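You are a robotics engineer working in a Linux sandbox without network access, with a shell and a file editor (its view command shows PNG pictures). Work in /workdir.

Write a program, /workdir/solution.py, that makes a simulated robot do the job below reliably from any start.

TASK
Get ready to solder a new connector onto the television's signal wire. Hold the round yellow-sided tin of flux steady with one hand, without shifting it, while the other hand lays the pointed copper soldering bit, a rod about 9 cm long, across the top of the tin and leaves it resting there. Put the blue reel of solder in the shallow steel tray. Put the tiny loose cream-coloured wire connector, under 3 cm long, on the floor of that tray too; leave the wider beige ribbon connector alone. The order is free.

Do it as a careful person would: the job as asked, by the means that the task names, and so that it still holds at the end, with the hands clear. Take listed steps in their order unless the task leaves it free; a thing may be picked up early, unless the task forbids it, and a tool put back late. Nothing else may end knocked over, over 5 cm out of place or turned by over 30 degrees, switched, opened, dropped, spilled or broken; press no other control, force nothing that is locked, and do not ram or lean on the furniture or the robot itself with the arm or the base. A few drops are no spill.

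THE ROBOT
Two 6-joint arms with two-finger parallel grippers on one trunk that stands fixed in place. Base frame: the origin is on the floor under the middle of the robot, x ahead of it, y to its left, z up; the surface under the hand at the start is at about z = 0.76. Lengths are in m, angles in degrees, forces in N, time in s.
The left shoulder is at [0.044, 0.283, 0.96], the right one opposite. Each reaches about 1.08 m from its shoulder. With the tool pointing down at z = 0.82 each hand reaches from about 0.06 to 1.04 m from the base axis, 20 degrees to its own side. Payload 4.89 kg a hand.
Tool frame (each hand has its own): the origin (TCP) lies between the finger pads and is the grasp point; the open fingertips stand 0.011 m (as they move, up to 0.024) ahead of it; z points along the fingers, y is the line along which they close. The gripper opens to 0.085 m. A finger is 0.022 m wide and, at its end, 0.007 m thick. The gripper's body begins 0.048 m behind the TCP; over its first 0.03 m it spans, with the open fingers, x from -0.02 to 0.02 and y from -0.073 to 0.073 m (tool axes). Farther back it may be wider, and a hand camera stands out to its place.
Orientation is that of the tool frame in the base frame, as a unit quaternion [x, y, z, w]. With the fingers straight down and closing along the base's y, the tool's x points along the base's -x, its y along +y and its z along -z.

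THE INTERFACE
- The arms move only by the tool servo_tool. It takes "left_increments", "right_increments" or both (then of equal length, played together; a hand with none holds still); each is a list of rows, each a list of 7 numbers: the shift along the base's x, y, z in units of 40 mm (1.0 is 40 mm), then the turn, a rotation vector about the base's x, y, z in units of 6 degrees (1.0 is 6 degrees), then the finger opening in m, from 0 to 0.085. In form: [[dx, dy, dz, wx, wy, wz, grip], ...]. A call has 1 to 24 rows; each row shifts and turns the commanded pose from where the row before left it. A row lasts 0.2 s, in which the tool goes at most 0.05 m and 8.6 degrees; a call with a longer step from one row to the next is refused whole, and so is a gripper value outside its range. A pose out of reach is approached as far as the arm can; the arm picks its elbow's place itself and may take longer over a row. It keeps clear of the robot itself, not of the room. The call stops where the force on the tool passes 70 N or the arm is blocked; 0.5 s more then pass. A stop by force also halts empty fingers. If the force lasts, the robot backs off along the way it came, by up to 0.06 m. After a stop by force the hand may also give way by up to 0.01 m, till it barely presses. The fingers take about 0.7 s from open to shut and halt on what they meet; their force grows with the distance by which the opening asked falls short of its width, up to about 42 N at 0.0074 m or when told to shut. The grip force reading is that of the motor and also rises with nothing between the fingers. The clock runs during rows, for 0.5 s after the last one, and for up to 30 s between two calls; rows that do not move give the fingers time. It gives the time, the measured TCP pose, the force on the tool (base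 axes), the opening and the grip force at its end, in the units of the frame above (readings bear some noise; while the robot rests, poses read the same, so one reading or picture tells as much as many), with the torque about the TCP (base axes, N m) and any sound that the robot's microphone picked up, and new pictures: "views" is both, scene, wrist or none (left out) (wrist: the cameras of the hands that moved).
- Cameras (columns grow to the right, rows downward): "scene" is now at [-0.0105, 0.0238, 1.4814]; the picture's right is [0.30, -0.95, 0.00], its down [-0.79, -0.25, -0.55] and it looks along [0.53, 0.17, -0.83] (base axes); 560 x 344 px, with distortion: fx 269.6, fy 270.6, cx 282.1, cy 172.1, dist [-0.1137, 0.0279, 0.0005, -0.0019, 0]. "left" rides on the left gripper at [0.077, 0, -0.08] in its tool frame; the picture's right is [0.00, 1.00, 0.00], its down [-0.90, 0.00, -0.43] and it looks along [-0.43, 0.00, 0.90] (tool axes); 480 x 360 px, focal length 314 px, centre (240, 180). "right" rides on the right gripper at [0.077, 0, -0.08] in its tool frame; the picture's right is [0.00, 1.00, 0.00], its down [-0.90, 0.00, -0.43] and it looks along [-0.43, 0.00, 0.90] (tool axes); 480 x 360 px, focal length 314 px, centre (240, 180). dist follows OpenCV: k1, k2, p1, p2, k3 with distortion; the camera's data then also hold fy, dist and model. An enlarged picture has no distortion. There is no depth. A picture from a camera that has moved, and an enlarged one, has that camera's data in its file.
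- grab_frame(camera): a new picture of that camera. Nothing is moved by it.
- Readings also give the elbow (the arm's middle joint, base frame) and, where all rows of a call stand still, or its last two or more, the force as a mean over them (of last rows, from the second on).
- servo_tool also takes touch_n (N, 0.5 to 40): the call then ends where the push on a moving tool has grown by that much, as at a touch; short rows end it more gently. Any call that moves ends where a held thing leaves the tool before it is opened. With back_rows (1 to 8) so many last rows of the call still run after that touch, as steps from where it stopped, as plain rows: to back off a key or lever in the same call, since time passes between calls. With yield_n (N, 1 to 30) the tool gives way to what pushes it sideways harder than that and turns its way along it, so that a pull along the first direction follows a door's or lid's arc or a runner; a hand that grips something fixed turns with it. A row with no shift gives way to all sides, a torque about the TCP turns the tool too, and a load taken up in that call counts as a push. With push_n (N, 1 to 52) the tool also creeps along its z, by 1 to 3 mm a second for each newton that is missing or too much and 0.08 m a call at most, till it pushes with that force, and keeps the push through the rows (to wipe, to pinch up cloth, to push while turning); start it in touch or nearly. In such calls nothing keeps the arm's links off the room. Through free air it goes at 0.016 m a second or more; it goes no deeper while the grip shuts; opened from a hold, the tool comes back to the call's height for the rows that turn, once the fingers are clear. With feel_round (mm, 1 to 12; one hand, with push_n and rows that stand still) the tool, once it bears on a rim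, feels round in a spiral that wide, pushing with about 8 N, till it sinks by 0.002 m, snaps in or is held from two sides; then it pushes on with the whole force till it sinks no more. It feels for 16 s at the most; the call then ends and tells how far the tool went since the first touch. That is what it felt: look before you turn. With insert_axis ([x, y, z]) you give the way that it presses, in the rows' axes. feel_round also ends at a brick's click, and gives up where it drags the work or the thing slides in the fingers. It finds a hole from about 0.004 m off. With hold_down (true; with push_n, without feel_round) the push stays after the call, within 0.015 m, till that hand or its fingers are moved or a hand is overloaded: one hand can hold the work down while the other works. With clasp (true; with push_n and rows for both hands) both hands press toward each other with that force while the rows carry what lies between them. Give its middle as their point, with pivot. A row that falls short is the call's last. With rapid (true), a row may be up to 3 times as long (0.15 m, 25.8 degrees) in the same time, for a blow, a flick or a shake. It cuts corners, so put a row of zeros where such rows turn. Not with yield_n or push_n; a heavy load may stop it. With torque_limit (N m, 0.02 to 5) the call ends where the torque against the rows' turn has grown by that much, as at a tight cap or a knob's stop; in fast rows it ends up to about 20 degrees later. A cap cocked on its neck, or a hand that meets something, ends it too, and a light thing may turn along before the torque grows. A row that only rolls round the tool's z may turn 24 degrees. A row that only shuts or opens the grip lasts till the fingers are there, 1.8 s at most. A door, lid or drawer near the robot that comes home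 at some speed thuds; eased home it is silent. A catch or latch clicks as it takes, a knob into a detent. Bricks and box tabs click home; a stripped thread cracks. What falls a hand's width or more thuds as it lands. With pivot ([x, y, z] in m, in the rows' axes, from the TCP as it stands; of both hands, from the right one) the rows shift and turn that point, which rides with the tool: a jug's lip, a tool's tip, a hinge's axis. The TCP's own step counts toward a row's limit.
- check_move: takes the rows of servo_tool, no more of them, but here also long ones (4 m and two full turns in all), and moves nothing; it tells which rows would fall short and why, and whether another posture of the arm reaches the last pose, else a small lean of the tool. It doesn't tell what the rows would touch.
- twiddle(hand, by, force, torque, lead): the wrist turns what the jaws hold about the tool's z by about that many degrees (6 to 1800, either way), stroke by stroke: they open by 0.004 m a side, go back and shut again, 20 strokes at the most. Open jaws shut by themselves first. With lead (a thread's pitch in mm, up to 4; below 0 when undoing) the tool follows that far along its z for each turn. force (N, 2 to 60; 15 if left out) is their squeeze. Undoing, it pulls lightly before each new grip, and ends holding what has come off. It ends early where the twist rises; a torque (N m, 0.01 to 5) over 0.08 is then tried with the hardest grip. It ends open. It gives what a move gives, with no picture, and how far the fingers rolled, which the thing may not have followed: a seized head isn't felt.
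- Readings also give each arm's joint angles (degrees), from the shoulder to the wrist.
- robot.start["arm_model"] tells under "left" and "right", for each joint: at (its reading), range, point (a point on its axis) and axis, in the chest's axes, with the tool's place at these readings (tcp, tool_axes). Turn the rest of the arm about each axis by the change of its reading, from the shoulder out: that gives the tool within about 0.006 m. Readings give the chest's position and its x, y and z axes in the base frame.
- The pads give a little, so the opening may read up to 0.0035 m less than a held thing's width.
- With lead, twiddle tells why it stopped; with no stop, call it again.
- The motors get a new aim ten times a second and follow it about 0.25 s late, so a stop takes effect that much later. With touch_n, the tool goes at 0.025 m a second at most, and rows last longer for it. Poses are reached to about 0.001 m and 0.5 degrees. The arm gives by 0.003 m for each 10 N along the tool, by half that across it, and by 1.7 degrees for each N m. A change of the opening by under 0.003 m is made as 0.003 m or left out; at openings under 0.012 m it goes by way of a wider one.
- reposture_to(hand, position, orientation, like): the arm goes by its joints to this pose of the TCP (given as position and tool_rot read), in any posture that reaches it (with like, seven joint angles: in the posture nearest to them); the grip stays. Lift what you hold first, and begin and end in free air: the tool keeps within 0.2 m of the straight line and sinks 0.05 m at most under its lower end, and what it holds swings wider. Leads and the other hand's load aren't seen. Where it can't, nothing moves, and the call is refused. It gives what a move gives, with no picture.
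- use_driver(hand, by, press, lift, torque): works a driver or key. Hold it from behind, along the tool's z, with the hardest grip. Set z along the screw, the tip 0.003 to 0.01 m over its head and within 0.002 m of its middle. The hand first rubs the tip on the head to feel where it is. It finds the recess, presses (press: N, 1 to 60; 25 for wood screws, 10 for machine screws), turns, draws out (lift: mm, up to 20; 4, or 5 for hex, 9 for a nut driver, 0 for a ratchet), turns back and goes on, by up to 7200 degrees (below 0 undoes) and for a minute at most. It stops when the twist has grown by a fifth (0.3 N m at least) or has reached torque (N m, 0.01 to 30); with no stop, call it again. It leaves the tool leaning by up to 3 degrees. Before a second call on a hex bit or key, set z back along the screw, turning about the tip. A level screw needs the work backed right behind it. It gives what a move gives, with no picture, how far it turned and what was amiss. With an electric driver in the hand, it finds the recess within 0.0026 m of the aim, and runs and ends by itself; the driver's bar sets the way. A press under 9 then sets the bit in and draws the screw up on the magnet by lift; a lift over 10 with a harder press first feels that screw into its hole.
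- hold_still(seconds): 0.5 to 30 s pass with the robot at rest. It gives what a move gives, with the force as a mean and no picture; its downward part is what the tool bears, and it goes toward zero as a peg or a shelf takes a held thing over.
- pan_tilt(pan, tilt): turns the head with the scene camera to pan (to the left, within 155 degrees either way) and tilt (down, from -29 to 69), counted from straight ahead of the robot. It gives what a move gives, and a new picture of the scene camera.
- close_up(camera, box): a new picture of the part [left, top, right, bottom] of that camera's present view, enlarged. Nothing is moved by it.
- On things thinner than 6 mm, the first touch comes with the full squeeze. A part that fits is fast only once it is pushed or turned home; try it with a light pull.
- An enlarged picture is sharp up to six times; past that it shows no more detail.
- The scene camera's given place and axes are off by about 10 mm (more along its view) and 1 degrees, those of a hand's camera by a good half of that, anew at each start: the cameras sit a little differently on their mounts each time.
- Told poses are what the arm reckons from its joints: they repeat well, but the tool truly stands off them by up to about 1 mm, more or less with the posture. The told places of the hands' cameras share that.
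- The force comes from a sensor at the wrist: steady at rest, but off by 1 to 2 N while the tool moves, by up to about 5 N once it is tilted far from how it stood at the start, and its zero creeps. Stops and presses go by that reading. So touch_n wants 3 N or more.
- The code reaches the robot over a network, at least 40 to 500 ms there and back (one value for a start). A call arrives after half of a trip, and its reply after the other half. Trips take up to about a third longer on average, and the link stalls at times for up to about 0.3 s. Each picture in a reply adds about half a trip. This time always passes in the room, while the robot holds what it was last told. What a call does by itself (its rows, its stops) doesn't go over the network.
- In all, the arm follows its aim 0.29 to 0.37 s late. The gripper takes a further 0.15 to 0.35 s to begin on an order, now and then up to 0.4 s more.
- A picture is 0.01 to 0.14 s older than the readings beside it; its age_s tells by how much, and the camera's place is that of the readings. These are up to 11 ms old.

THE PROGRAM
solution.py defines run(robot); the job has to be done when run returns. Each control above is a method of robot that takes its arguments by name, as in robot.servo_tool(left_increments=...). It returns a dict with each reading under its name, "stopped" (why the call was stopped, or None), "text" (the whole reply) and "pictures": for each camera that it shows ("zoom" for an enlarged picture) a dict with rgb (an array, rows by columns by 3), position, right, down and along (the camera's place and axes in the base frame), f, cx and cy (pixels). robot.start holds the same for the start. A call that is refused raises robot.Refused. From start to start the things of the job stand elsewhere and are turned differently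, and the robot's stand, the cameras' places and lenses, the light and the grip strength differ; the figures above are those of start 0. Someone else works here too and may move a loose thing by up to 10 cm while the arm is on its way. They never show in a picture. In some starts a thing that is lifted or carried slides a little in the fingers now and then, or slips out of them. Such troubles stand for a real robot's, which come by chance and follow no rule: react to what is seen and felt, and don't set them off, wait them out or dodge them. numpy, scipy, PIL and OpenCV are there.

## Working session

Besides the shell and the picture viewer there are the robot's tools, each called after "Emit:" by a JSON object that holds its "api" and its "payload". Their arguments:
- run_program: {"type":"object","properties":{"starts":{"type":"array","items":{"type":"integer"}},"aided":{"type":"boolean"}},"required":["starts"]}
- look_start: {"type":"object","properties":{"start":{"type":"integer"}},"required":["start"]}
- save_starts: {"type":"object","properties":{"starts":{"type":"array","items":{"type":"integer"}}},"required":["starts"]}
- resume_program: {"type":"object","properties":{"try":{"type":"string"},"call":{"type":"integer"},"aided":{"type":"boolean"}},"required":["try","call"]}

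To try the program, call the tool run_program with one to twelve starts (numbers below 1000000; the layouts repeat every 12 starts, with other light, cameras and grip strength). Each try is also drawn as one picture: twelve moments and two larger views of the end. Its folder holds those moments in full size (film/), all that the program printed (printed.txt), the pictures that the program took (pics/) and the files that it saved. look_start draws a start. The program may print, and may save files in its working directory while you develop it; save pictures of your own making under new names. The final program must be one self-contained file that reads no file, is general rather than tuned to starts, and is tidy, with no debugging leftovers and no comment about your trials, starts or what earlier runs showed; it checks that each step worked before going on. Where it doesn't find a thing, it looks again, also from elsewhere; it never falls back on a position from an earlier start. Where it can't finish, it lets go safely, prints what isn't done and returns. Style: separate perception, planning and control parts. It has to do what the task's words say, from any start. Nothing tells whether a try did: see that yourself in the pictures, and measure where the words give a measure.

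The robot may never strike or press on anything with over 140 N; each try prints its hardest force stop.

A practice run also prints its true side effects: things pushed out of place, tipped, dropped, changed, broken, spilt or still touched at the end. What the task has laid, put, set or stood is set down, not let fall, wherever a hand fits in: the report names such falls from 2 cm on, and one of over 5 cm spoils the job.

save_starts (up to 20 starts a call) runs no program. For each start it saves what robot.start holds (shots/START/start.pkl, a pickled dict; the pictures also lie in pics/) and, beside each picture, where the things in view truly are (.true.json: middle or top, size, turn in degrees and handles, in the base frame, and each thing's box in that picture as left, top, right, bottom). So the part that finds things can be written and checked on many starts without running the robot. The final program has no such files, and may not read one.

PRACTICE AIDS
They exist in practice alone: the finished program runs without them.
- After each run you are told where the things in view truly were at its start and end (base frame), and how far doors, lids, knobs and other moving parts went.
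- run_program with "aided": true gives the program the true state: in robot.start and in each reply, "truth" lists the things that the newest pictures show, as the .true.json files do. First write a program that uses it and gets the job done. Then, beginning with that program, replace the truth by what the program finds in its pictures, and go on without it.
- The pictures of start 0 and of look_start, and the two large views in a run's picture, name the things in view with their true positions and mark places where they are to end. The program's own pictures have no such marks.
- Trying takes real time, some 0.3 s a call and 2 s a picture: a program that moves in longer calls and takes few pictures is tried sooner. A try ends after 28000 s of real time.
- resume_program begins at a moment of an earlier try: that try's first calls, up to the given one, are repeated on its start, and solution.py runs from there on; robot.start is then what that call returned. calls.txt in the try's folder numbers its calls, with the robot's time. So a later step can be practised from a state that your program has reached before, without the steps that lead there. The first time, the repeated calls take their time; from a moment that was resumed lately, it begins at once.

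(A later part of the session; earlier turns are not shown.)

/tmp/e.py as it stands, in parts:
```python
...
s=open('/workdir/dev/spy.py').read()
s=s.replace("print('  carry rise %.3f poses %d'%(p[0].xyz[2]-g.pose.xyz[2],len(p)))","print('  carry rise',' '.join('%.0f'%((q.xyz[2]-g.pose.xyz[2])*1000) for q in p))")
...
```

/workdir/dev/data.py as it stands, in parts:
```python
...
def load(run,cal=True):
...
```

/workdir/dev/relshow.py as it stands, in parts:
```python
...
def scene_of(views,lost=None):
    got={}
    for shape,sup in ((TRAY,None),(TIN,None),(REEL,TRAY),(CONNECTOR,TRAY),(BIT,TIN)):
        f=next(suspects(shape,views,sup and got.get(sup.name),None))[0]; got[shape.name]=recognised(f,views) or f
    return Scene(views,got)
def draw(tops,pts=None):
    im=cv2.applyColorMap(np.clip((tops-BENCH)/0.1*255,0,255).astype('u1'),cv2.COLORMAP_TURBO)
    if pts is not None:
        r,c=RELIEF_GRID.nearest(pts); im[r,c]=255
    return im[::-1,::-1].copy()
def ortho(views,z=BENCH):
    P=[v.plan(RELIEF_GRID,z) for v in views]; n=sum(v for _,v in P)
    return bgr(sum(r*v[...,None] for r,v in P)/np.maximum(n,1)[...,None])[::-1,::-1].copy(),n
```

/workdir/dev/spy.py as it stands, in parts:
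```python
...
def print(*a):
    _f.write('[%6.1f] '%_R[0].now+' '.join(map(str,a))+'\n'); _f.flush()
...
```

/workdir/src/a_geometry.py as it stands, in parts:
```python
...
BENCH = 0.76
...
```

```bash
cd /workdir && cat src/e_planning.py src/f_control.py
```

```text
# ======================================================================================
# Planning: grasps, places and routes
# ======================================================================================

ARM_BASE = {"left": np.array([0.06, 0.42, 0.96]), "right": np.array([0.06, -0.42, 0.96])}
MIDDLE_YAW = {"left": -30.0, "right": 30.0}
HOVER, TRAVEL_Z = 0.10, 0.89
PAIR_LEAN = 30.0
BIT_PINCH = 0.026
TRAY_PLACES = np.array(list(itertools.product(range(-42, 43, 6), range(-24, 25, 6)))) / 1000


@dataclass(frozen=True)
class Grasp:
    """A pose of the hand at a thing, with the thing's width between the fingers, their opening
    on the way in, and the opening to ask for so that they hold it."""
    thing: Thing
    pose: Pose
    width: float
    opening: float
    squeeze: float

    def moved_to(self, thing, side):
        """The same grasp when the thing stands there."""
        place = thing.middle + (thing.rotation * self.thing.rotation.inv()).apply(self.pose.xyz - self.thing.middle)
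        bearing = self.pose.yaw - self.thing.yaw
        lean = self.pose.lean + (thing.shape.pitch - self.thing.shape.pitch) * math.cos(math.radians(bearing))
        return replace(self, thing=thing, pose=Pose(place, hand_yaw(thing.yaw + bearing, side), lean))


def hand_yaw(yaw, side):
    """The same heading, counted within the wrist's range."""
    return MIDDLE_YAW[side] + wrap(yaw - MIDDLE_YAW[side])


def pinch(point, yaw, lean, width):
    """The pose in which the pads, at this width, reach down to the point and cover what is over it."""
    pose = Pose(np.zeros(3), yaw, lean)
    lowest_corner = point - FINGER_HALF_WIDTH * (1 - lean / 35) * heading(yaw)
    return pose.shifted(lowest_corner - pose.to_base([FINGER_HALF_WIDTH, 0, tip_reach(width)]))


@functools.cache
def hand_points(opening, width):
    """Points that fill the hand, and the room that its fingers sweep as they shut to this width."""
    points = []
    for low, high in (*finger_boxes(opening), *finger_boxes(width)[:2], PALM_BOX, *WRIST_BOXES):
        spacing = 0.004 if high[2] > 0 else 0.011
        ticks = [np.linspace(a, b, math.ceil((b - a) / spacing) + 1) for a, b in zip(low, high)]
        points += itertools.product(*ticks)
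    return np.array(points)


def crowding(relief, points):
    """A cost for points that lie in the relief or close to it."""
    cost = 0.0
    for margin, weight in ((0.0, 1.0), (0.003, 0.4), (0.0075, 0.15), (0.015, 0.03)):
        depth = np.clip((relief.top(points, margin) - 0.001 - points[:, 2]) / 0.004, 0, 1)
        cost += weight * math.sqrt(depth @ depth)
    return cost


def strain(pose, side):
    """A cost for a pose near the end of the arm's reach or of the wrist's range."""
    wrist = pose.to_base([0, 0, -0.242]) - ARM_BASE[side]
    outward = math.sqrt(max(wrist[0] ** 2 + wrist[1] ** 2 - 0.127 ** 2, 0)) - 0.1
    spare = 0.817 - math.hypot(outward, wrist[2])
    twist = abs(pose.yaw - MIDDLE_YAW[side])
    return 10 * max(1 - spare / 0.03, 0) ** 2 + (max(twist - 125, 0) / 6) ** 2 + 0.2 * (twist / 125) ** 2


def grasp_cost(grasp, side, relief, rise=HOVER, opening=None):
    points = grasp.pose.to_base(hand_points(opening or grasp.opening, grasp.width))
    return crowding(relief, points) + strain(grasp.pose.shifted(rise * UP), side)


def repeat_cost(grasp, failed):
    """A cost for a grasp that is much like one that has failed."""
    return sum(3.0 for other in failed if np.linalg.norm(other.pose.xyz - grasp.pose.xyz) < 0.004
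               and abs(wrap(other.pose.yaw - grasp.pose.yaw, 180)) < 15)


def reel_grasps(reel):
    width = 2 * REEL_RADIUS
    for yaw, lean in itertools.product(np.arange(-180, 180, 7.5), (0, 12, 22)):
        yield Grasp(reel, pinch(reel.foot + 0.002 * UP, hand_yaw(yaw, "right"), lean, width), width, 0.054, 0.0), 0.0


def connector_grasps(connector):
    """Across it, at its middle or toward an end, or else lengthwise; each with a cost."""
    ways = [(0, CONNECTOR_WIDTH, shift, 100 * abs(shift)) for shift in (0, -0.005, 0.005, -0.009, 0.009)]
    for (turn, width, shift, cost), back, lean, gap in itertools.product(
            [*ways, (90, CONNECTOR_LENGTH, 0, 1.0)], (0, 180), (0, 12, 22), (0.013, 0.008)):
        point = connector.to_base([shift, 0]) + 0.001 * UP
        pose = pinch(point, hand_yaw(connector.yaw + turn + back, "right"), lean, width)
        yield Grasp(connector, pose, width, width + gap, width - 0.005), cost + (gap < 0.01) * 0.8


def bit_grasp(bit, yaw, shift=BIT_PINCH, lean=PAIR_LEAN):
    """The left hand comes along the bit at this heading, and pinches it by `shift` short of its middle."""
    pose = pinch(bit.foot - shift * heading(yaw) + 0.0015 * UP, hand_yaw(yaw, "left"), lean, 2 * BIT_RADIUS)
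    return Grasp(bit, pose, 2 * BIT_RADIUS, 0.028, 0.0)


def wall_gap(tray, points):
    """How far the nearest of these points is from the tray's wall, counted inward."""
    return -np.max(tray_outline(*tray.to_own(points)))


def room_beside(thing, tray):
    """The radius of the largest free circle that this thing leaves on the tray's floor."""
    u, v = thing.to_own(tray.to_base(TRAY_PLACES))
    return np.min([-tray_outline(*TRAY_PLACES.T), *(outline(u, v) for outline, _ in thing.shape.parts)], axis=0).max()


def tray_spots(tray, shape, relief):
    """For each turn of a thing, its best few places on the tray's floor, each with a cost."""
    for turn in range(0, 360, 15):
        spots = []
        for place in TRAY_PLACES:
            spot = Thing(shape, tray.to_base(place) + TRAY_FLOOR * UP, tray.yaw + turn)
            rim = spot.to_base(shape.rim)
            gap = wall_gap(tray, rim)
            if gap > 0.005:
                tightness = max(0.016 - gap, 0) + max(0.029 - room_beside(spot, tray), 0)
                spots.append((spot, crowding(relief, rim) + 150 * tightness))
        yield from sorted(spots, key=lambda pair: pair[1])[:8]


def release_opening(grasp):
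    return grasp.width + 0.007


def plan_stowing(grasps, spots, relief, failed):
    """The best pair of a grasp and the same grasp at a spot in the tray."""
    ranked = sorted(((cost + grasp_cost(grasp, "right", relief) + repeat_cost(grasp, failed) + grasp.pose.lean / 60,
                      grasp) for grasp, cost in grasps), key=lambda pair: pair[0])
    spots = sorted(spots, key=lambda pair: pair[1])
    least, plan = math.inf, None
    for pick_cost, grasp in ranked:
        for spot, spot_cost in spots:
            put = grasp.moved_to(spot, "right")
            cost = pick_cost + spot_cost + abs(put.pose.yaw - grasp.pose.yaw) / 400
            if cost < least:
                cost += grasp_cost(put, "right", relief, 0.06, release_opening(put))
            if cost < least:
                least, plan = cost, (grasp, put)
    if plan is None:
        raise Setback("there is no room in the tray")
    return plan


def plan_route(relief, start, goal):
    """Level waypoints from start to goal that keep over the free bench where they can."""
    grid = Grid.of_work_area(0.01)
    cells = grid.points(BENCH)
    raised = sum(np.maximum(relief.top(cells, margin) - BENCH - 0.005, 0) for margin in (0.01, 0.02, 0.035))
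    toll = (1 + 100 * raised).ravel()
    number = np.arange(toll.size).reshape(raised.shape)
    sides = [(number[:-1], number[1:], 1), (number[:, :-1], number[:, 1:], 1),
             (number[:-1, :-1], number[1:, 1:], 1.41), (number[:-1, 1:], number[1:, :-1], 1.41)]
    graph = sum(sparse.coo_matrix((length * (toll[a.ravel()] + toll[b.ravel()]), (a.ravel(), b.ravel())),
                                  shape=(toll.size, toll.size)) for a, b, length in sides)
    first, last = number[grid.nearest(start)], number[grid.nearest(goal)]
    before = dijkstra(graph, directed=False, indices=first, return_predecessors=True)[1]
    path = [last]
    while path[-1] != first:
        path.append(before[path[-1]])
    points = ndimage.gaussian_filter1d(cells.reshape(-1, 3)[path[::-1]], 2.0, axis=0, mode="nearest")
    return np.array([at_height(start, BENCH), *points[3:-3], at_height(goal, BENCH)])


def plan_carry(relief, grasp, put):
    """Poses of the right hand that take a thing from its grasp to over its place. They keep it low,
    yet clear of everything even if it slides down to the fingertips."""
    thing, turn = grasp.thing, put.pose.yaw - grasp.pose.yaw
    route = plan_route(relief, thing.foot, put.thing.foot)
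    lengths = np.concatenate([[0], np.cumsum(np.linalg.norm(np.diff(route, axis=0), axis=1))])
    shares = np.linspace(0, 1, math.ceil(max(lengths[-1] / 0.017, abs(turn) / 7.5)) + 2)
    feet = np.column_stack([np.interp(shares * lengths[-1], lengths, column) for column in route.T])
    sag = thing.shape.reach
    beneath, beside = relief.top(feet, thing.shape.reach + 0.008), np.minimum(relief.top(feet, 0.045), BENCH + 0.036)
    least = np.maximum(np.maximum(beneath + sag, beside), thing.foot[2] + sag) + 0.009
    feet[:, 2] = ndimage.uniform_filter1d(ndimage.maximum_filter1d(least, 5), 3)
    return [grasp.moved_to(replace(thing, foot=foot, yaw=thing.yaw + share * turn), "right").pose
            for share, foot in zip(shares, feet)]


def plan_viewpoint(thing, relief, yaw_now):
    """A pose from which the right hand's camera has a free sight of the thing."""
    rim = thing.to_base(thing.shape.rim) + thing.shape.height * UP

    def cost(pose):
        sight = np.linspace(rim, pose.to_base(CAMERA_PLACE), 50).reshape(-1, 3)
        return (crowding(relief, sight) + crowding(relief, pose.to_base(hand_points(WIDE_OPEN, WIDE_OPEN)))
                + strain(pose, "right") + abs(pose.yaw - yaw_now) / 200)

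    return min((Pose(at_height(thing.foot - 0.04 * heading(yaw), TRAVEL_Z), yaw, 10.0) for yaw in range(-90, 121, 15)),
               key=cost)


def plan_levelling(bit, relief):
    """The left hand's grasp of a leaning bit, and that grasp with the bit flat on a free piece of the bench."""
    def cost(put):
        rod = put.thing.to_base(np.linspace([-BIT_LENGTH / 2, 0], [BIT_LENGTH / 2, 0], 20))
        return crowding(relief, rod) + grasp_cost(put, "left", relief) + 10 * level_distance(put.thing.foot, bit.foot)

    spots = (Thing(BIT, at_height(bit.to_base([-back, side]), BENCH), bit.yaw)
             for back in np.arange(0.02, 0.09, 0.01) for side in np.arange(-0.04, 0.05, 0.01))
    put = min((bit_grasp(spot, spot.yaw, lean=PAIR_LEAN - bit.shape.pitch) for spot in spots), key=cost)
    return put.moved_to(bit, "left"), put


def plan_laying(bit, tin, scene, failed):
    """The left hand's grasp of the bit, that grasp with the bit across the tin, and the right hand's
    grasp of the tin. The hands lean toward each other from opposite sides, which keeps them apart."""
    relief, grasps = scene.obstacles(bit), []
    for back, shift in itertools.product((0, 180), (BIT_PINCH, BIT_PINCH - 0.006)):
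        grasp = bit_grasp(bit, bit.yaw + back, shift)
        grasps.append((grasp_cost(grasp, "left", relief) + repeat_cost(grasp, failed)
                       + (abs(wrap(grasp.pose.yaw + 90)) / 60) ** 2 + 100 * (BIT_PINCH - shift), grasp))
    grasp = min(grasps, key=lambda pair: pair[0])[1]
    relief, plans = scene.obstacles(bit, tin), []
    for turn, skew in itertools.product(range(-60, 61, 10), (-15, 0, 15)):
        laid = Thing(BIT, tin.foot + TIN_HEIGHT * UP, bit.yaw + turn - 90 - grasp.pose.yaw)
        put = grasp.moved_to(laid, "left")
        yaw = 90 + turn + skew
        pose = pinch(tin.foot + 0.005 * UP - 0.003 * heading(yaw), yaw, PAIR_LEAN, 2 * TIN_RADIUS)
        hold = Grasp(tin, pose, 2 * TIN_RADIUS, 0.070, 0.050)
        plans.append((grasp_cost(put, "left", relief) + grasp_cost(hold, "right", relief) + repeat_cost(hold, failed)
                      + (turn / 60) ** 2 + abs(skew) / 20, put, hold))
    return (grasp, *min(plans, key=lambda plan: plan[0])[1:])


# ======================================================================================
# Control: one hand and its camera
# ======================================================================================

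class Hand:
    FAST, CARRYING, CREEPING = 0.04, 0.018, 0.004
    TURN_PER_ROW, ROWS_PER_CALL = 8.0, 24

    def __init__(self, robot, side, reading):
        """`reading` holds the robot's newest readings; both hands share it."""
        self.robot, self.side, self.reading = robot, side, reading
        self.opening = WIDE_OPEN
        self.mount = Mount()

    @property
    def rotation(self):
        return Rotation.from_quat(self.reading[self.side + "_tool_rot"])

    @property
    def pose(self):
        axes = self.rotation.as_matrix()
        return Pose(np.array(self.reading[self.side + "_position"]),
                    math.degrees(math.atan2(-axes[0, 1], axes[1, 1])), math.degrees(math.asin(-axes[2, 0])))

    @property
    def width(self):
        return self.reading[self.side + "_grip_width"]

    def _play(self, rows, **options):
        """Run the rows. Returns whether a touch that was asked for has ended them."""
        self.reading.update(self.robot.servo_tool(**{self.side + "_increments": rows}, **options))
        stopped = self.reading["stopped"]
        if not stopped:
            return False
        if "left the tool" in stopped:
            raise Setback("the held thing slipped out of the fingers")
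        if "touch_n" in options and "as much as was asked" in stopped:
            return True
        raise Setback(f"the {self.side} hand was stopped: {stopped}")

    def _rows(self, goals, step):
        start, rotation, rows = self.pose, self.rotation, []
        for goal in goals:
            turn = math.hypot(goal.yaw - start.yaw, goal.lean - start.lean)
            count = math.ceil(max(np.linalg.norm(goal.xyz - start.xyz) / step, turn / self.TURN_PER_ROW, 1))
            for share in np.arange(1, count + 1) / count:
                turned = start.toward(goal, share).rotation
                rows.append([*((goal.xyz - start.xyz) / count / 0.04),
                             *((turned * rotation.inv()).as_rotvec(degrees=True) / 6), self.opening])
                rotation = turned
            start = goal
        return [[float(value) for value in row] for row in rows]

    def move(self, *goals, step=FAST, opening=None):
        """Go through these poses in straight lines, `step` a row, and check the arrival."""
        if opening is not None:
            self.opening = opening
        rows = self._rows(goals, step)
        for first in range(0, len(rows), self.ROWS_PER_CALL):
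            self._play(rows[first:first + self.ROWS_PER_CALL])
        if np.linalg.norm(self.pose.xyz - goals[-1].xyz) > 0.006:
            raise Setback(f"the {self.side} hand fell short of its aim")

    def feel_to(self, goal, force=3.0):
        """Creep toward the pose until something is touched. Returns the distance that is left."""
        rows = self._rows([goal], self.CREEPING)
        for first in range(0, len(rows), self.ROWS_PER_CALL):
            if self._play(rows[first:first + self.ROWS_PER_CALL], touch_n=force):
                break
        return float(np.linalg.norm(self.pose.xyz - goal.xyz))

    def grip(self, opening):
        """Set the fingers, and return the width at which they stand then."""
        self.opening = float(np.clip(opening, 0.0, WIDE_OPEN))
        self._play([[0.0] * 6 + [self.opening]])
        return self.width

    def look(self, at=None, radius=0.0):
        """A picture of this hand's camera: all of its view, or the part around a point, enlarged."""
        if at is None:
            picture = self.robot.grab_frame(camera=self.side)["pictures"][self.side]
        else:
            picture = self.robot.close_up(camera=self.side, box=self._box(at, radius))["pictures"]["zoom"]
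        return View(picture, self.mount, self.pose, self.width)

    def look_from(self, stations, at=None, radius=0.0):
        views = []
        for station in stations:
            self.move(station)
            views.append(self.look(at, radius))
        return views

    def _box(self, point, radius):
        lens = self.robot.start["pictures"][self.side]
        size = np.array(lens["rgb"].shape[1::-1])
        tilt = math.radians(CAMERA_TILT)
        x, y, z = self.pose.to_tool(point) - CAMERA_PLACE
        depth = max(z * math.cos(tilt) - x * math.sin(tilt), 0.03)
        middle = size / 2 + lens["f"] / depth * np.array([y, -x * math.cos(tilt) - z * math.sin(tilt)])
        half = size * np.clip(lens["f"] * radius / depth / size[1], 1 / 12, 1 / 2)
        middle = np.clip(middle, half, size - half)
        return [int(round(edge)) for edge in (*(middle - half), *(middle + half))]
```

```bash
cd /workdir && cat src/g_job.py
```

```text
# ======================================================================================
# The job
# ======================================================================================

def poses(*rows):
    return [Pose(np.array(row[:3]), *row[3:]) for row in rows]


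LEFT_CLEAR, LEFT_REST, RIGHT_REST = poses((0.38, 0.28, 1.04), (0.33, 0.40, 1.06, -45), (0.56, -0.22, 1.02))
LEFT_SURVEY = poses((0.42, 0.20, 1.00, 0, 0), (0.43, 0.24, 1.00, -45, 0), (0.47, 0.15, 1.01, -85, -5),
                    (0.43, 0.15, 0.92, -90, 15))
RIGHT_SURVEY = poses((0.48, -0.06, 1.02, 35, -10), (0.45, 0.06, 1.02, 0, -5), (0.55, 0.09, 1.02, 10, -10),
                     (0.62, 0.00, 1.02, 75, -5), (0.72, 0.04, 1.02, 15, 5), (0.81, -0.07, 1.02, -25, 5),
                     (0.78, -0.22, 1.02, 25, 5), (0.68, -0.17, 1.02, 0, 10), (0.65, -0.04, 1.02, -40, -15))
SURVEY_SHIFTS = np.array([[0, 0, 0], [-0.02, -0.03, -0.02], [-0.04, 0.01, 0.01], [0.0, -0.05, 0.02]])
ATTEMPTS = 6


class Job:
    def __init__(self, robot):
        self.robot = robot
        reading = dict(robot.start)
        self.left, self.right = Hand(robot, "left", reading), Hand(robot, "right", reading)
        self.calibrated = False
        self.surveys = 0
        self.scene = None
        self.failed = []
        self.held = {}
        self.trails = {}
        self.lost = {}

    # ---- looking -----------------------------------------------------------------------

    def survey(self):
        """Look the bench over with both hands' cameras, each time from somewhat other places."""
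        shift = SURVEY_SHIFTS[self.surveys % len(SURVEY_SHIFTS)]
        self.surveys += 1
        self.travel(self.right, RIGHT_REST, WIDE_OPEN)
        self.left.move(self.left.pose.raised_to(LEFT_CLEAR.xyz[2]), LEFT_CLEAR, opening=WIDE_OPEN)
        views = self.left.look_from(station.shifted(shift) for station in LEFT_SURVEY)
        self.left.move(LEFT_CLEAR, LEFT_REST)
        views += self.right.look_from(station.shifted(shift) for station in RIGHT_SURVEY)
        if not self.calibrated:
            self.calibrated = calibrate(views) >= 60
        if not self.calibrated:
            raise Setback("the cameras could not be calibrated")
        things = {}
        for shape, support in ((TRAY, None), (TIN, None), (REEL, TRAY), (CONNECTOR, TRAY), (BIT, TIN)):
            thing = next(filter(None, self.search(shape, views, support and things.get(support.name))), None)
            if thing:
                things[shape.name] = thing
        return Scene(views, things)

    def search(self, shape, views, support):
        """What becomes of each suspect: first by the survey's views, then by a closer look."""
        for fits in suspects(shape, views, support, self.lost.get(shape.name)):
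            yield from (recognised(fit, views) for fit in fits)
            yield from (self.inspect(fit, views[len(LEFT_SURVEY):]) for fit in fits[:4])

    def inspect(self, suspect, views):
        """Look at a doubtful thing in enlarged pictures, from where some of these views were taken."""
        close = self.right.look_from(vantages(suspect, views), suspect.middle, suspect.shape.margin + 0.025)
        return recognised(refine(suspect, close), close)

    def recheck(self, hand, thing, slack=0.007):
        """Take a close look at a thing. Returns it as seen now, unless it has gone from its place."""
        shape = thing.shape
        view = hand.look(thing.middle, shape.margin + 0.012)
        seen = refine(thing, [view], slack + 0.008)
        if not beyond_doubt(seen, [view]) or view.apart(seen.middle, thing.middle) > slack:
            raise Setback(f"the {shape.name} is not where it should be")
        return seen

    # ---- handling ----------------------------------------------------------------------

    def travel(self, hand, goal, opening):
        """Go up, across and down with an empty hand."""
        if hand.pose.xyz[2] < TRAVEL_Z - 0.005:
            hand.move(hand.pose.raised_to(TRAVEL_Z))
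        hand.move(goal.raised_to(TRAVEL_Z), goal, opening=opening)

    def take_hold(self, hand, grasp):
        """Come down on a thing, making sure that it is still there, and close on it."""
        name = grasp.thing.shape.name
        self.travel(hand, grasp.pose.shifted(HOVER * UP), grasp.opening)
        self.recheck(hand, grasp.thing)
        hand.move(grasp.pose.shifted(0.045 * UP))
        seen = self.recheck(hand, grasp.thing)
        across = heading(grasp.pose.yaw + 90)
        pose = grasp.pose.shifted(across * ((seen.foot - grasp.thing.foot) @ across))
        self.failed.append(grasp)
        hand.move(pose.shifted(0.042 * UP))
        if hand.feel_to(pose) > 0.003:
            raise Setback(f"the fingers met something on their way down to the {name}")
        self.held[hand], self.trails[hand] = grasp, [hand.pose]
        hand.grip(grasp.squeeze)
        if not (self.holds(hand) and -0.0075 < hand.width - grasp.width < 0.004):
            raise Setback(f"the fingers missed the {name}")
        self.failed.pop()

    def holds(self, hand):
        """Whether something keeps the fingers from shutting as far as they were told."""
        return hand.width > self.held[hand].squeeze + 0.0015

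    def check_holds(self):
        for hand, grasp in self.held.items():
            if not self.holds(hand):
                raise Setback(f"the {grasp.thing.shape.name} is no longer in the fingers")

    def carry(self, hand, *path):
        self.trails[hand] += path
        hand.move(*path, step=Hand.CARRYING)
        self.check_holds()

    def set_down(self, hand, pose, overshoot=0.004):
        """Lower the held thing until it touches, and open the fingers."""
        hand.feel_to(pose.shifted(-overshoot * UP))
        self.let_go(hand)

    def let_go(self, hand):
        grasp = self.held.pop(hand)
        self.lost[grasp.thing.shape.name] = hand.pose.xyz
        hand.grip(grasp.opening if grasp.width > 0.05 else release_opening(grasp))

    def rise(self, hand):
        hand.move(hand.pose.shifted(0.04 * UP), step=0.012)

    def put_back(self, hand):
        """Return what the hand holds to where it was taken from, by the way that it came."""
        trail = self.trails[hand]
        reached = np.argmin([np.linalg.norm(pose.xyz - hand.pose.xyz) for pose in trail])
        try:
            if self.holds(hand) and reached:
                hand.move(*trail[reached:0:-1], step=Hand.CARRYING)
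                hand.feel_to(trail[0].shifted(-0.004 * UP))
        finally:
            self.let_go(hand)

    def withdraw(self):
        """Put back whatever is still held, and lift both hands clear."""
        for hand in (self.left, self.right):
            for step in (self.put_back, self.rise) if hand in self.held else (self.rise,):
                try:
                    step(hand)
                except (Setback, self.robot.Refused) as trouble:
                    print(f"While withdrawing: {trouble}.")

    def park(self):
        try:
            self.travel(self.right, RIGHT_REST, WIDE_OPEN)
        except (Setback, self.robot.Refused) as trouble:
            print(f"While parking: {trouble}.")

    # ---- the chores ----------------------------------------------------------------------

    def stow(self, shape, grasps_of):
        """Bring a thing onto the tray's floor, and see that it is there."""
        thing, tray = self.scene[shape], self.scene[TRAY]
        relief = self.scene.obstacles(thing)
        if not lies_in(thing, tray):
            grasp, put = plan_stowing(grasps_of(thing), tray_spots(tray, thing.shape, relief), relief, self.failed)
            path = plan_carry(relief, grasp, put)
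            self.take_hold(self.right, grasp)
            self.carry(self.right, *path)
            self.recheck(self.right, tray)
            self.set_down(self.right, put.pose)
            self.rise(self.right)
            thing = put.thing
        self.travel(self.right, plan_viewpoint(thing, relief, self.right.pose.yaw), WIDE_OPEN)
        for seen in (thing, tray):
            self.scene.note(self.recheck(self.right, seen, slack=0.012))
        if not lies_in(self.scene[shape], self.scene[TRAY]):
            raise Setback(f"the {shape.name} is not in the tray")

    def stow_reel(self):
        self.stow(REEL, reel_grasps)

    def stow_connector(self):
        self.stow(CONNECTOR, connector_grasps)

    def level_bit(self):
        """Take the bit from where it leans, and lay it flat on the bench."""
        bit = self.scene[BIT]
        grasp, put = plan_levelling(bit, self.scene.obstacles(bit))
        self.travel(self.right, RIGHT_REST, WIDE_OPEN)
        self.take_hold(self.left, grasp)
        lifted = self.left.pose.shifted(0.012 * UP)
        self.carry(self.left, lifted, replace(lifted, xyz=at_height(put.pose.xyz, lifted.xyz[2])))
        self.carry(self.left, put.pose.shifted(0.008 * UP))
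        self.set_down(self.left, put.pose)
        self.rise(self.left)
        self.scene.note(put.thing)

    def lay_bit(self):
        """Pick the bit up with the left hand, hold the tin with the right, and lay the bit across it."""
        if self.scene[BIT].shape is LEANING_BIT:
            self.level_bit()
        bit, tin = self.scene[BIT], self.scene[TIN]
        if not rests_across(bit, tin):
            grasp, put, hold = plan_laying(bit, tin, self.scene, self.failed)
            self.travel(self.right, RIGHT_REST, WIDE_OPEN)
            self.take_hold(self.left, grasp)
            away = -heading(put.pose.yaw)
            above = put.pose.shifted(0.013 * UP)
            self.carry(self.left, self.left.pose.raised_to(above.xyz[2]), above.shifted(0.085 * away))
            self.take_hold(self.right, hold)
            if self.left.feel_to(above, force=5.0) > 0.003:
                raise Setback("the bit met something on its way over the tin")
            self.check_holds()
            self.set_down(self.left, put.pose, overshoot=0.0005)
            self.left.move(self.left.pose.shifted(0.012 * away + 0.025 * UP), step=0.008)
            self.left.move(self.left.pose.shifted(0.03 * away + 0.10 * UP))
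            self.let_go(self.right)
            self.rise(self.right)
            self.left.move(LEFT_CLEAR, LEFT_REST)
            bit = put.thing
        self.travel(self.right, plan_viewpoint(tin, self.scene.obstacles(bit, tin), self.right.pose.yaw), WIDE_OPEN)
        if not rests_across(self.recheck(self.right, bit, slack=0.012), self.recheck(self.right, tin)):
            raise Setback("the bit does not rest across the tin")

    def attempt(self, chore):
        """Do a chore, looking the bench over anew after each setback. Returns whether it is done."""
        for _ in range(ATTEMPTS):
            try:
                self.scene = self.scene or self.survey()
                chore()
                return True
            except (Setback, self.robot.Refused) as trouble:
                print(f"Setback: {trouble}.")
                self.scene = None
                self.withdraw()
        return False


def lies_in(thing, tray):
    return thing.foot[2] < BENCH + TRAY_FLOOR + 0.003 and wall_gap(tray, thing.foot) > 0


def rests_across(bit, tin):
    along, across = bit.to_own(tin.foot)
    return bit.foot[2] > tin.foot[2] + TIN_HEIGHT / 2 and abs(along) < 0.013 and abs(across) < 0.013


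def run(robot):
    job = Job(robot)
    chores = {"the reel of solder is not in the tray": job.stow_reel,
              "the connector is not in the tray": job.stow_connector,
              "the bit does not lie across the tin": job.lay_bit}
    undone = [lack for lack, chore in chores.items() if not job.attempt(chore)]
    job.park()
    print("Not done: " + "; ".join(undone) + "." if undone else "Done.")
```

```bash
cd /workdir; ls dev runs; cat dev/spy.py dev/stress.py dev/only_bit.py dev/relshow.py dev/data.py dev/ed.py dev/build.sh dev/brief.sh
```

```text
dev:
avg.py
brief.sh
build.sh
cal.py
closetest.py
cover.py
data.py
e1.py
e2.py
e3.py
e4.py
ed.py
findtest.py
findtest2.py
leantest.py
lib0.py
mosaic.py
only_bit.py
ov.py
plantest.py
proto.py
rel.py
relshow.py
show.py
solution_016.py
spy.py
src_017
stress.py
summ.py
tailtest.py
toptest.py
trace_bit.py

runs:
002_start0
003_start0
004_start0
005_start0
006_start1
006_start2
007_start10
007_start11
007_start12
007_start3
007_start4
007_start5
007_start6
007_start7
007_start8
007_start9
008_start10
009_start5
010_start6
011_start18
012_start13
012_start14
012_start15
012_start16
012_start17
012_start18
013_start13
013_start14
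014_start12
014_start13
014_start14
014_start15
014_start16
014_start17
015_start18
015_start19
015_start20
015_start21
015_start22
015_start23
016_start18
016_start25
016_start26
016_start27
016_start28
016_start29
017_start0
017_start1
017_start2
017_start3
017_start4
017_start5
018_start0
018_start4
018_start5
018_start7
019_start30
019_start31
019_start32
019_start33
019_start34
019_start35
019_start36
019_start37
019_start38
019_start39
019_start40
019_start41
020_start22
020_start34
020_start37


# ---- development only: logging ----
import pickle as _pk, builtins as _b, traceback as _tb, time as _time
_LOG=[]; _T={}; _f=open('log.txt','w'); _R=[None]
def print(*a):
    _f.write('[%6.1f] '%_R[0].now+' '.join(map(str,a))+'\n'); _f.flush()
class _Spy:
    def __init__(s,r): s._r=r; s.start=r.start; s.Refused=r.Refused; s.truth=r.start.get('truth'); s.now=0.0; s.n=0
    def __getattr__(s,k):
        f=getattr(s._r,k)
        def g(**kw):
            r=f(**kw); s.n+=1
            if r.get('pictures'): s.truth=r.get('truth')
            s.now=r.get('time',s.now)
            if r.get('stopped') and 'as much as was asked' not in r['stopped']: print('STOP call',s.n,r['stopped'][:200])
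            return r
        return g
_look0=Hand.look
def _look(s,at=None,radius=0.0,**kw):
    import inspect
    v=_look0(s,at,radius,**kw)
    tag='/'.join(f.function for f in inspect.stack(0)[1:4][::-1])
    _LOG.append(dict(tag=tag,hand=s.side,pic=dict(rgb=v.rgb.astype('u1'),position=v.told_place,right=v.told_axes[:,0],down=v.told_axes[:,1],along=v.told_axes[:,2],f=v.f,cx=v.centre[0]+.5,cy=v.centre[1]+.5),
        truth=s.robot.truth,tcp=s.pose.xyz,quat=s.rotation.as_quat(),width=s.width,zoom=at is not None,call=s.robot.n,time=s.robot.now)); v.number=len(_LOG)-1
    _M[s.side]=s.mount
    return v
_M={}
Hand.look=_look
_run0=run
def run(robot):
    _R[0]=_Spy(robot); t=_time.time()
    try: _run0(_R[0])
    except Exception: print(_tb.format_exc()); raise
    finally:
        print('END real %.0f s, calls %d, pictures %d'%(_time.time()-t,_R[0].n,len(_LOG)))
        _pk.dump(_LOG,open('views.pkl','wb')); _pk.dump({k:m.error for k,m in _M.items()},open('mounts.pkl','wb'))
def _wrap(name,after,owner=None):
    f=getattr(owner,name) if owner else globals()[name]
    def g(*a,**k):
        r=f(*a,**k); after(r,*a,**k); return r
    setattr(owner,name,g) if owner else globals().__setitem__(name,g)
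def _nm(t): return t.shape.name+('@%d'%t.shape.pitch if t.shape.pitch else '')
_wrap('recognised',lambda r,t,v: print('  suspect',_nm(t),t.foot.round(4),round((r or t).yaw),round(t.score,2),len(v),'ok' if r else '-'))
def _rf(r,t,v,slack=None):
    if slack: print('  recheck',t.shape.name,v[0].number,((r.foot-t.foot)*1000).round(1),round(wrap(r.yaw-t.yaw),1),round(r.score,2))
_wrap('refine',_rf)
_wrap('plan_stowing',lambda p,g,s,relief,f: print('  plan cost %.2f put %.2f '%(grasp_cost(p[0],'right',relief),grasp_cost(p[1],'right',relief,0.06,release_opening(p[1]))),'yaw %.0f -> %.0f lean %.0f'%(p[0].pose.yaw,p[1].pose.yaw,p[0].pose.lean),'opening',p[0].opening,'at',p[1].thing.foot.round(3),round(p[1].thing.yaw)))
_wrap('plan_carry',lambda p,r,g,*a: print('  carry rise',' '.join('%.0f'%((q.xyz[2]-g.pose.xyz[2])*1000) for q in p)))
_wrap('plan_laying',lambda p,b,t,s,f: print('  lay costs %.2f %.2f %.2f'%(grasp_cost(p[0],'left',s.obstacles(b)),grasp_cost(p[1],'left',s.obstacles(b,t)),grasp_cost(p[2],'right',s.obstacles(b,t))),'yaws',[round(g.pose.yaw) for g in p]))
_wrap('plan_levelling',lambda p,b,r: print('  levelling',p[0].pose,'to',p[1].thing.foot.round(3),p[1].pose))
_wrap('grip',lambda w,h,o: print('  grip',h.side,round(o,4),'->',w,h.reading[h.side+'_grasp_force']),Hand)
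_sd0=Job.set_down
def _sd(job,hand,pose,**k):
    _sd0(job,hand,pose,**k); print('  set down, above plan %.4f'%(hand.pose.xyz[2]-pose.xyz[2]))
Job.set_down=_sd


# ---- development only: lets each thing go once at a random point of its way, to practise the recovery ----
_DROPS={}; _RNG=[None]; _COUNT=dict(reel=1,cream=1,copper=1)
def _due(job,hand):
    if _RNG[0] is None: _RNG[0]=np.random.default_rng(int(job.robot.start['pictures']['left']['rgb'].sum())+1)
    k=job.held[hand].thing.shape.name.split()[0]
    return _DROPS.get(k,0)<_COUNT[k],k
def _drop(job,hand,k,rows,n):
    _DROPS[k]=_DROPS.get(k,0)+1
    rows=rows[:n+2]
    for r in rows[n:]: r[6]=job.held[hand].width+0.006
    for f in range(0,len(rows),24): hand._play(rows[f:f+24])
    hand.opening=rows[-1][6]; job.held[hand]=replace(job.held[hand],squeeze=1.0)
    v=hand.look(); t=[x for x in job.robot.truth if k in x['name']]
    print('DROPPED',k,'row',n,'tcp',hand.pose.xyz.round(3),[{a:x[a] for a in ('centre','size','yaw','tilt','foot_top_z') if a in x} for x in t])
    raise Setback('test drop')
_carry0=Job.carry
def _carry(job,hand,*path):
    due,k=_due(job,hand)
    if due and k!='copper':
        rows=hand._rows(path,Hand.CARRYING); _drop(job,hand,k,rows,int(_RNG[0].integers(5,len(rows)-1)))
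    _carry0(job,hand,*path)
Job.carry=_carry
_feel0=Hand.feel_to; _JOB=[None]; _init0=Job.__init__
def _init(s,r): _init0(s,r); _JOB[0]=s
Job.__init__=_init
def _feel(hand,goal,force=3.0):
    job=_JOB[0]
    if force>4:
        due,k=_due(job,hand)
        if due:
            rows=hand._rows([goal],Hand.CREEPING); _drop(job,hand,k,rows,int(_RNG[0].integers(1,len(rows)-5)))
    return _feel0(hand,goal,force)
Hand.feel_to=_feel
_COUNT.update(reel=0,cream=0,copper=2)
Job.stow_reel=lambda s: None
Job.stow_connector=lambda s: None
exec(open('/workdir/dev/data.py').read())
def scene_of(views,lost=None):
    got={}
    for shape,sup in ((TRAY,None),(TIN,None),(REEL,TRAY),(CONNECTOR,TRAY),(BIT,TIN)):
        f=next(suspects(shape,views,sup and got.get(sup.name),None))[0]; got[shape.name]=recognised(f,views) or f
    return Scene(views,got)
def draw(tops,pts=None):
    im=cv2.applyColorMap(np.clip((tops-BENCH)/0.1*255,0,255).astype('u1'),cv2.COLORMAP_TURBO)
    if pts is not None:
        r,c=RELIEF_GRID.nearest(pts); im[r,c]=255
    return im[::-1,::-1].copy()
def ortho(views,z=BENCH):
    P=[v.plan(RELIEF_GRID,z) for v in views]; n=sum(v for _,v in P)
    return bgr(sum(r*v[...,None] for r,v in P)/np.maximum(n,1)[...,None])[::-1,::-1].copy(),n
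import sys,glob,pickle,math,numpy as np,cv2,os,time
from scipy.spatial.transform import Rotation
ns={}
for f in sorted(glob.glob('/workdir/src/*.py')):
    exec(compile(open(f).read(),f,'exec'),globals())
def pose_of(v):
    e=Rotation.from_quat(v['quat']).as_matrix()
    return Pose(np.array(v['tcp']),math.degrees(math.atan2(-e[0,1],e[1,1])),math.degrees(math.asin(-e[2,0])))
def load(run,cal=True):
    raw=pickle.load(open(run+'/views.pkl','rb')); M={'left':Mount(),'right':Mount()}
    cf=run+'/mounts.pkl'
    if cal and os.path.exists(cf):
        for k,e in pickle.load(open(cf,'rb')).items(): M[k].error=e
    out=[]
    for v in raw:
        w=View(v['pic'],M[v['hand']],pose_of(v),v['width']); w.tag=v['tag']; w.hand=v['hand']; w.pose=pose_of(v); w.width=v['width']; w.zoom=v['zoom']
        w.truth={t['name']+(' top' if 'top' in t else ''):t for t in (v.get('truth') or [])}; out.append(w)
    return out,M
RUNS=sorted(glob.glob('/workdir/runs/00[67]_*'),key=lambda r:int(r.split('start')[1]))
def bgr(rgb): return np.clip(rgb[...,::-1],0,255).astype('u1').copy()
sys.path.insert(0,'/workdir/dev')
from mosaic import mosaic
def sub(f,a,b):
    f='/workdir/src/'+f; s=open(f).read(); assert s.count(a)==1,(f,a,s.count(a)); open(f,'w').write(s.replace(a,b))
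def between(f,a,b,new):
    f='/workdir/src/'+f; s=open(f).read(); assert s.count(a)==1,(f,a,s.count(a)); i=s.index(a); j=s.index(b,i) if b else len(s); open(f,'w').write(s[:i]+new+s[j:])
A,B,C,D,E,F,G='a_geometry.py b_views.py c_relief.py d_finding.py e_planning.py f_control.py g_job.py'.split()
#!/bin/bash
# build.sh [dev [extra.py ...]]
cd /workdir
if [ "$1" = dev ]; then shift; cat src/*.py dev/spy.py "$@" > solution.py; else cat src/*.py > solution.py; fi
python3 -m py_compile solution.py && wc -l solution.py
#!/bin/bash
# brief.sh RUNPREFIX : setbacks, low scores, costs
for d in /workdir/runs/$1_*; do echo "== $(basename $d)"; grep -e Setback -e STOP -e While -e 'Not done' -e Trace -e Error $d/log.txt | cut -c1-130
python3 - $d <<'PY'
import sys,re
L=open(sys.argv[1]+'/log.txt').read().splitlines(); lo={}; off={}
for l in L:
    m=re.search(r'recheck (\D+) \d+ \[(.*)\] \S+ (\S+)$',l)
    if m:
        v=[float(x) for x in m[2].split()]; k=m[1].split()[0 if 'of' in m[1] else -1]
        lo[k]=min(lo.get(k,9),float(m[3])); off[k]=max(off.get(k,0),(v[0]**2+v[1]**2)**.5)
print('  ',' '.join('%s %.2f/%.1f'%(k,lo[k],off[k]) for k in lo),'| costs',[l.split('cost ')[1][:14] for l in L if 'plan cost' in l],[l.split('] ')[-1].split(' yaws')[0] for l in L if 'lay costs' in l],'| down',[round(float(l.split('plan ')[1].split()[0])*1000,1) for l in L if 'set down' in l],L[-1].split('END')[-1])
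PY
done
```

```bash
cd /workdir && cat runs/020_start22/log.txt | cut -c1-220 | head -120; ls runs/020_start22 runs/020_start22/film
```

```text
[  32.4]   suspect tray [ 0.857  -0.1222  0.76  ] 85 0.61 13 ok
[  32.4]   suspect tin of flux [0.5213 0.1282 0.76  ] 0 0.52 13 ok
[  32.4]   suspect reel of solder [0.6781 0.0651 0.76  ] -166 0.67 13 ok
[  32.4]   suspect cream connector [0.5948 0.0879 0.76  ] 174 0.36 13 ok
[  32.4]   suspect copper bit [0.46  0.218 0.76 ] -90 0.68 13 ok
[  32.4]   lay costs 0.05 0.05 0.05 yaws [-90, -90, 90]
[  66.9]   recheck copper bit 13 [0.  1.7 0. ] -0.9 0.73
[  68.3]   recheck copper bit 14 [-0.2  2.4  0. ] -0.9 0.72
[  73.9]   grip left 0.0 -> 0.0099 39.9
[  76.0] STOP call 38 stopped in row 6 (left hand): the held thing left the tool; the commanded pose is now the measured one
[  76.0] Setback: the held thing slipped out of the fingers.
[  77.7]   grip left 0.0174 -> 0.0179 0.0
[ 114.8]   suspect tray [ 0.8568 -0.1221  0.76  ] 85 0.61 13 ok
[ 114.8]   suspect tin of flux [0.5213 0.1281 0.76  ] 0 0.52 13 ok
[ 114.8]   suspect reel of solder [0.6782 0.0652 0.76  ] -166 0.69 13 ok
[ 114.8]   suspect cream connector [0.5949 0.0881 0.76  ] 174 0.34 13 ok
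[ 114.8]   suspect copper bit [0.518 0.224 0.76 ] -111 0.55 13 ok
[ 114.8]   lay costs 0.08 0.05 0.05 yaws [-111, -90, 90]
[ 149.8]   recheck copper bit 28 [-0.3  0.5  0. ] 0.0 0.7
[ 151.3]   recheck copper bit 29 [-0.1  1.3  0. ] 0.0 0.7
[ 154.2] Setback: the fingers met something on their way down to the copper bit.
[ 191.8]   suspect tray [ 0.8569 -0.1223  0.76  ] 85 0.6 13 ok
[ 191.8]   suspect tin of flux [0.5213 0.1278 0.76  ] 0 0.53 13 ok
[ 191.8]   suspect reel of solder [0.6781 0.065  0.76  ] -166 0.66 13 ok
[ 191.8]   suspect cream connector [0.5948 0.0879 0.76  ] 174 0.31 13 ok
[ 191.8]   suspect copper bit [0.5171 0.222  0.76  ] -111 0.55 13 ok
[ 191.8]   lay costs 0.10 0.05 0.05 yaws [-111, -90, 90]
[ 226.9]   recheck copper bit 43 [0.9 2.8 0. ] 0.0 0.7
[ 228.3]   recheck copper bit 44 [0.9 3.3 0. ] 0.0 0.7
[ 232.4] Setback: the fingers met something on their way down to the copper bit.
[ 270.8]   suspect tray [ 0.8569 -0.1222  0.76  ] 85 0.64 13 ok
[ 270.8]   suspect tin of flux [0.5214 0.1279 0.76  ] 0 0.53 13 ok
[ 270.8]   suspect reel of solder [0.6783 0.0649 0.76  ] -166 0.67 13 ok
[ 270.8]   suspect cream connector [0.5948 0.088  0.76  ] 174 0.33 13 ok
[ 270.8]   suspect copper bit [0.518 0.224 0.76 ] -111 0.54 13 ok
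[ 270.8]   lay costs 0.08 0.05 0.05 yaws [-111, -90, 90]
[ 305.8]   recheck copper bit 58 [-0.2  0.4  0. ] 0.0 0.71
[ 307.2]   recheck copper bit 59 [0.1 1.  0. ] 0.0 0.7
[ 310.2] Setback: the fingers met something on their way down to the copper bit.
[ 347.7]   suspect tray [ 0.8568 -0.1221  0.76  ] 85 0.61 13 ok
[ 347.7]   suspect tin of flux [0.5213 0.128  0.76  ] 0 0.52 13 ok
[ 347.7]   suspect reel of solder [0.6781 0.0651 0.76  ] -166 0.66 13 ok
[ 347.7]   suspect cream connector [0.5948 0.088  0.76  ] 174 0.32 13 ok
[ 347.7]   suspect copper bit [0.5174 0.223  0.76  ] -111 0.6 13 ok
[ 347.7]   lay costs 0.08 0.05 0.05 yaws [-111, -90, 90]
[ 382.8]   recheck copper bit 73 [0.1 0.3 0. ] 0.0 0.71
[ 384.3]   recheck copper bit 74 [0.9 3.  0. ] 0.0 0.7
[ 388.3] Setback: the fingers met something on their way down to the copper bit.
[ 426.1]   suspect tray [ 0.8567 -0.1221  0.76  ] 85 0.61 13 ok
[ 426.1]   suspect tin of flux [0.5212 0.1279 0.76  ] 0 0.52 13 ok
[ 426.1]   suspect reel of solder [0.678  0.0651 0.76  ] -166 0.68 13 ok
[ 426.1]   suspect cream connector [0.5948 0.088  0.76  ] 174 0.35 13 ok
[ 426.1]   suspect copper bit [0.518 0.224 0.76 ] -111 0.55 13 ok
[ 426.1]   lay costs 0.08 0.05 0.05 yaws [-111, -90, 90]
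[ 461.2]   recheck copper bit 88 [-0.3  0.4  0. ] 0.0 0.7
[ 462.6]   recheck copper bit 89 [0.1 1.  0. ] 0.0 0.7
[ 465.7] Setback: the fingers met something on their way down to the copper bit.
[ 469.8] Not done: the bit does not lie across the tin.
[ 469.8] END real 660 s, calls 232, pictures 90
runs/020_start22:
calls.txt
film
film.png
log.txt
mounts.pkl
pics
printed.txt
solution.py
views.pkl

runs/020_start22/film:
00_0s.png
01_22s.png
02_65s.png
03_86s.png
04_105s.png
05_147s.png
06_174s.png
07_224s.png
08_267s.png
09_338s.png
10_401s.png
11_470s.png
```

```bash
cd /workdir && cp -r src dev/src_020 && cat > /tmp/r1.py <<'EOF'
exec(open('/workdir/dev/relshow.py').read())
ims=[]
for run,a in (('runs/020_start22',15),('runs/019_start30',0),('runs/019_start33',0)):
    V,M=load(run); views=V[a:a+13]; print([v.zoom for v in views])
    sc=scene_of(views)
    o,n=ortho(views); o2,n2=ortho(views,BENCH+0.04); o3,n3=ortho(views,BENCH+0.08)
    cov=lambda n: cv2.applyColorMap(np.clip(n*50,0,255).astype('u1'),cv2.COLORMAP_VIRIDIS)[::-1,::-1].copy()
    ims+= [o,draw(sc.background.tops),cov(n),cov(n3)]
    pickle.dump((sc.background.tops,n,n2,n3),open('/tmp/rel_%s.pkl'%run[5:],'wb'))
rows=[np.hstack(ims[i:i+4]) for i in range(0,len(ims),4)]
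cv2.imwrite('view/m.png',cv2.resize(np.vstack(rows),None,fx=0.8,fy=0.8,interpolation=cv2.INTER_AREA))
EOF
python3 /tmp/r1.py
```

```text
[False, False, False, False, False, False, False, False, False, False, False, False, False]
[False, False, False, False, False, False, False, False, False, False, False, False, False]
[False, False, False, False, False, False, False, False, False, False, False, False, False]
```

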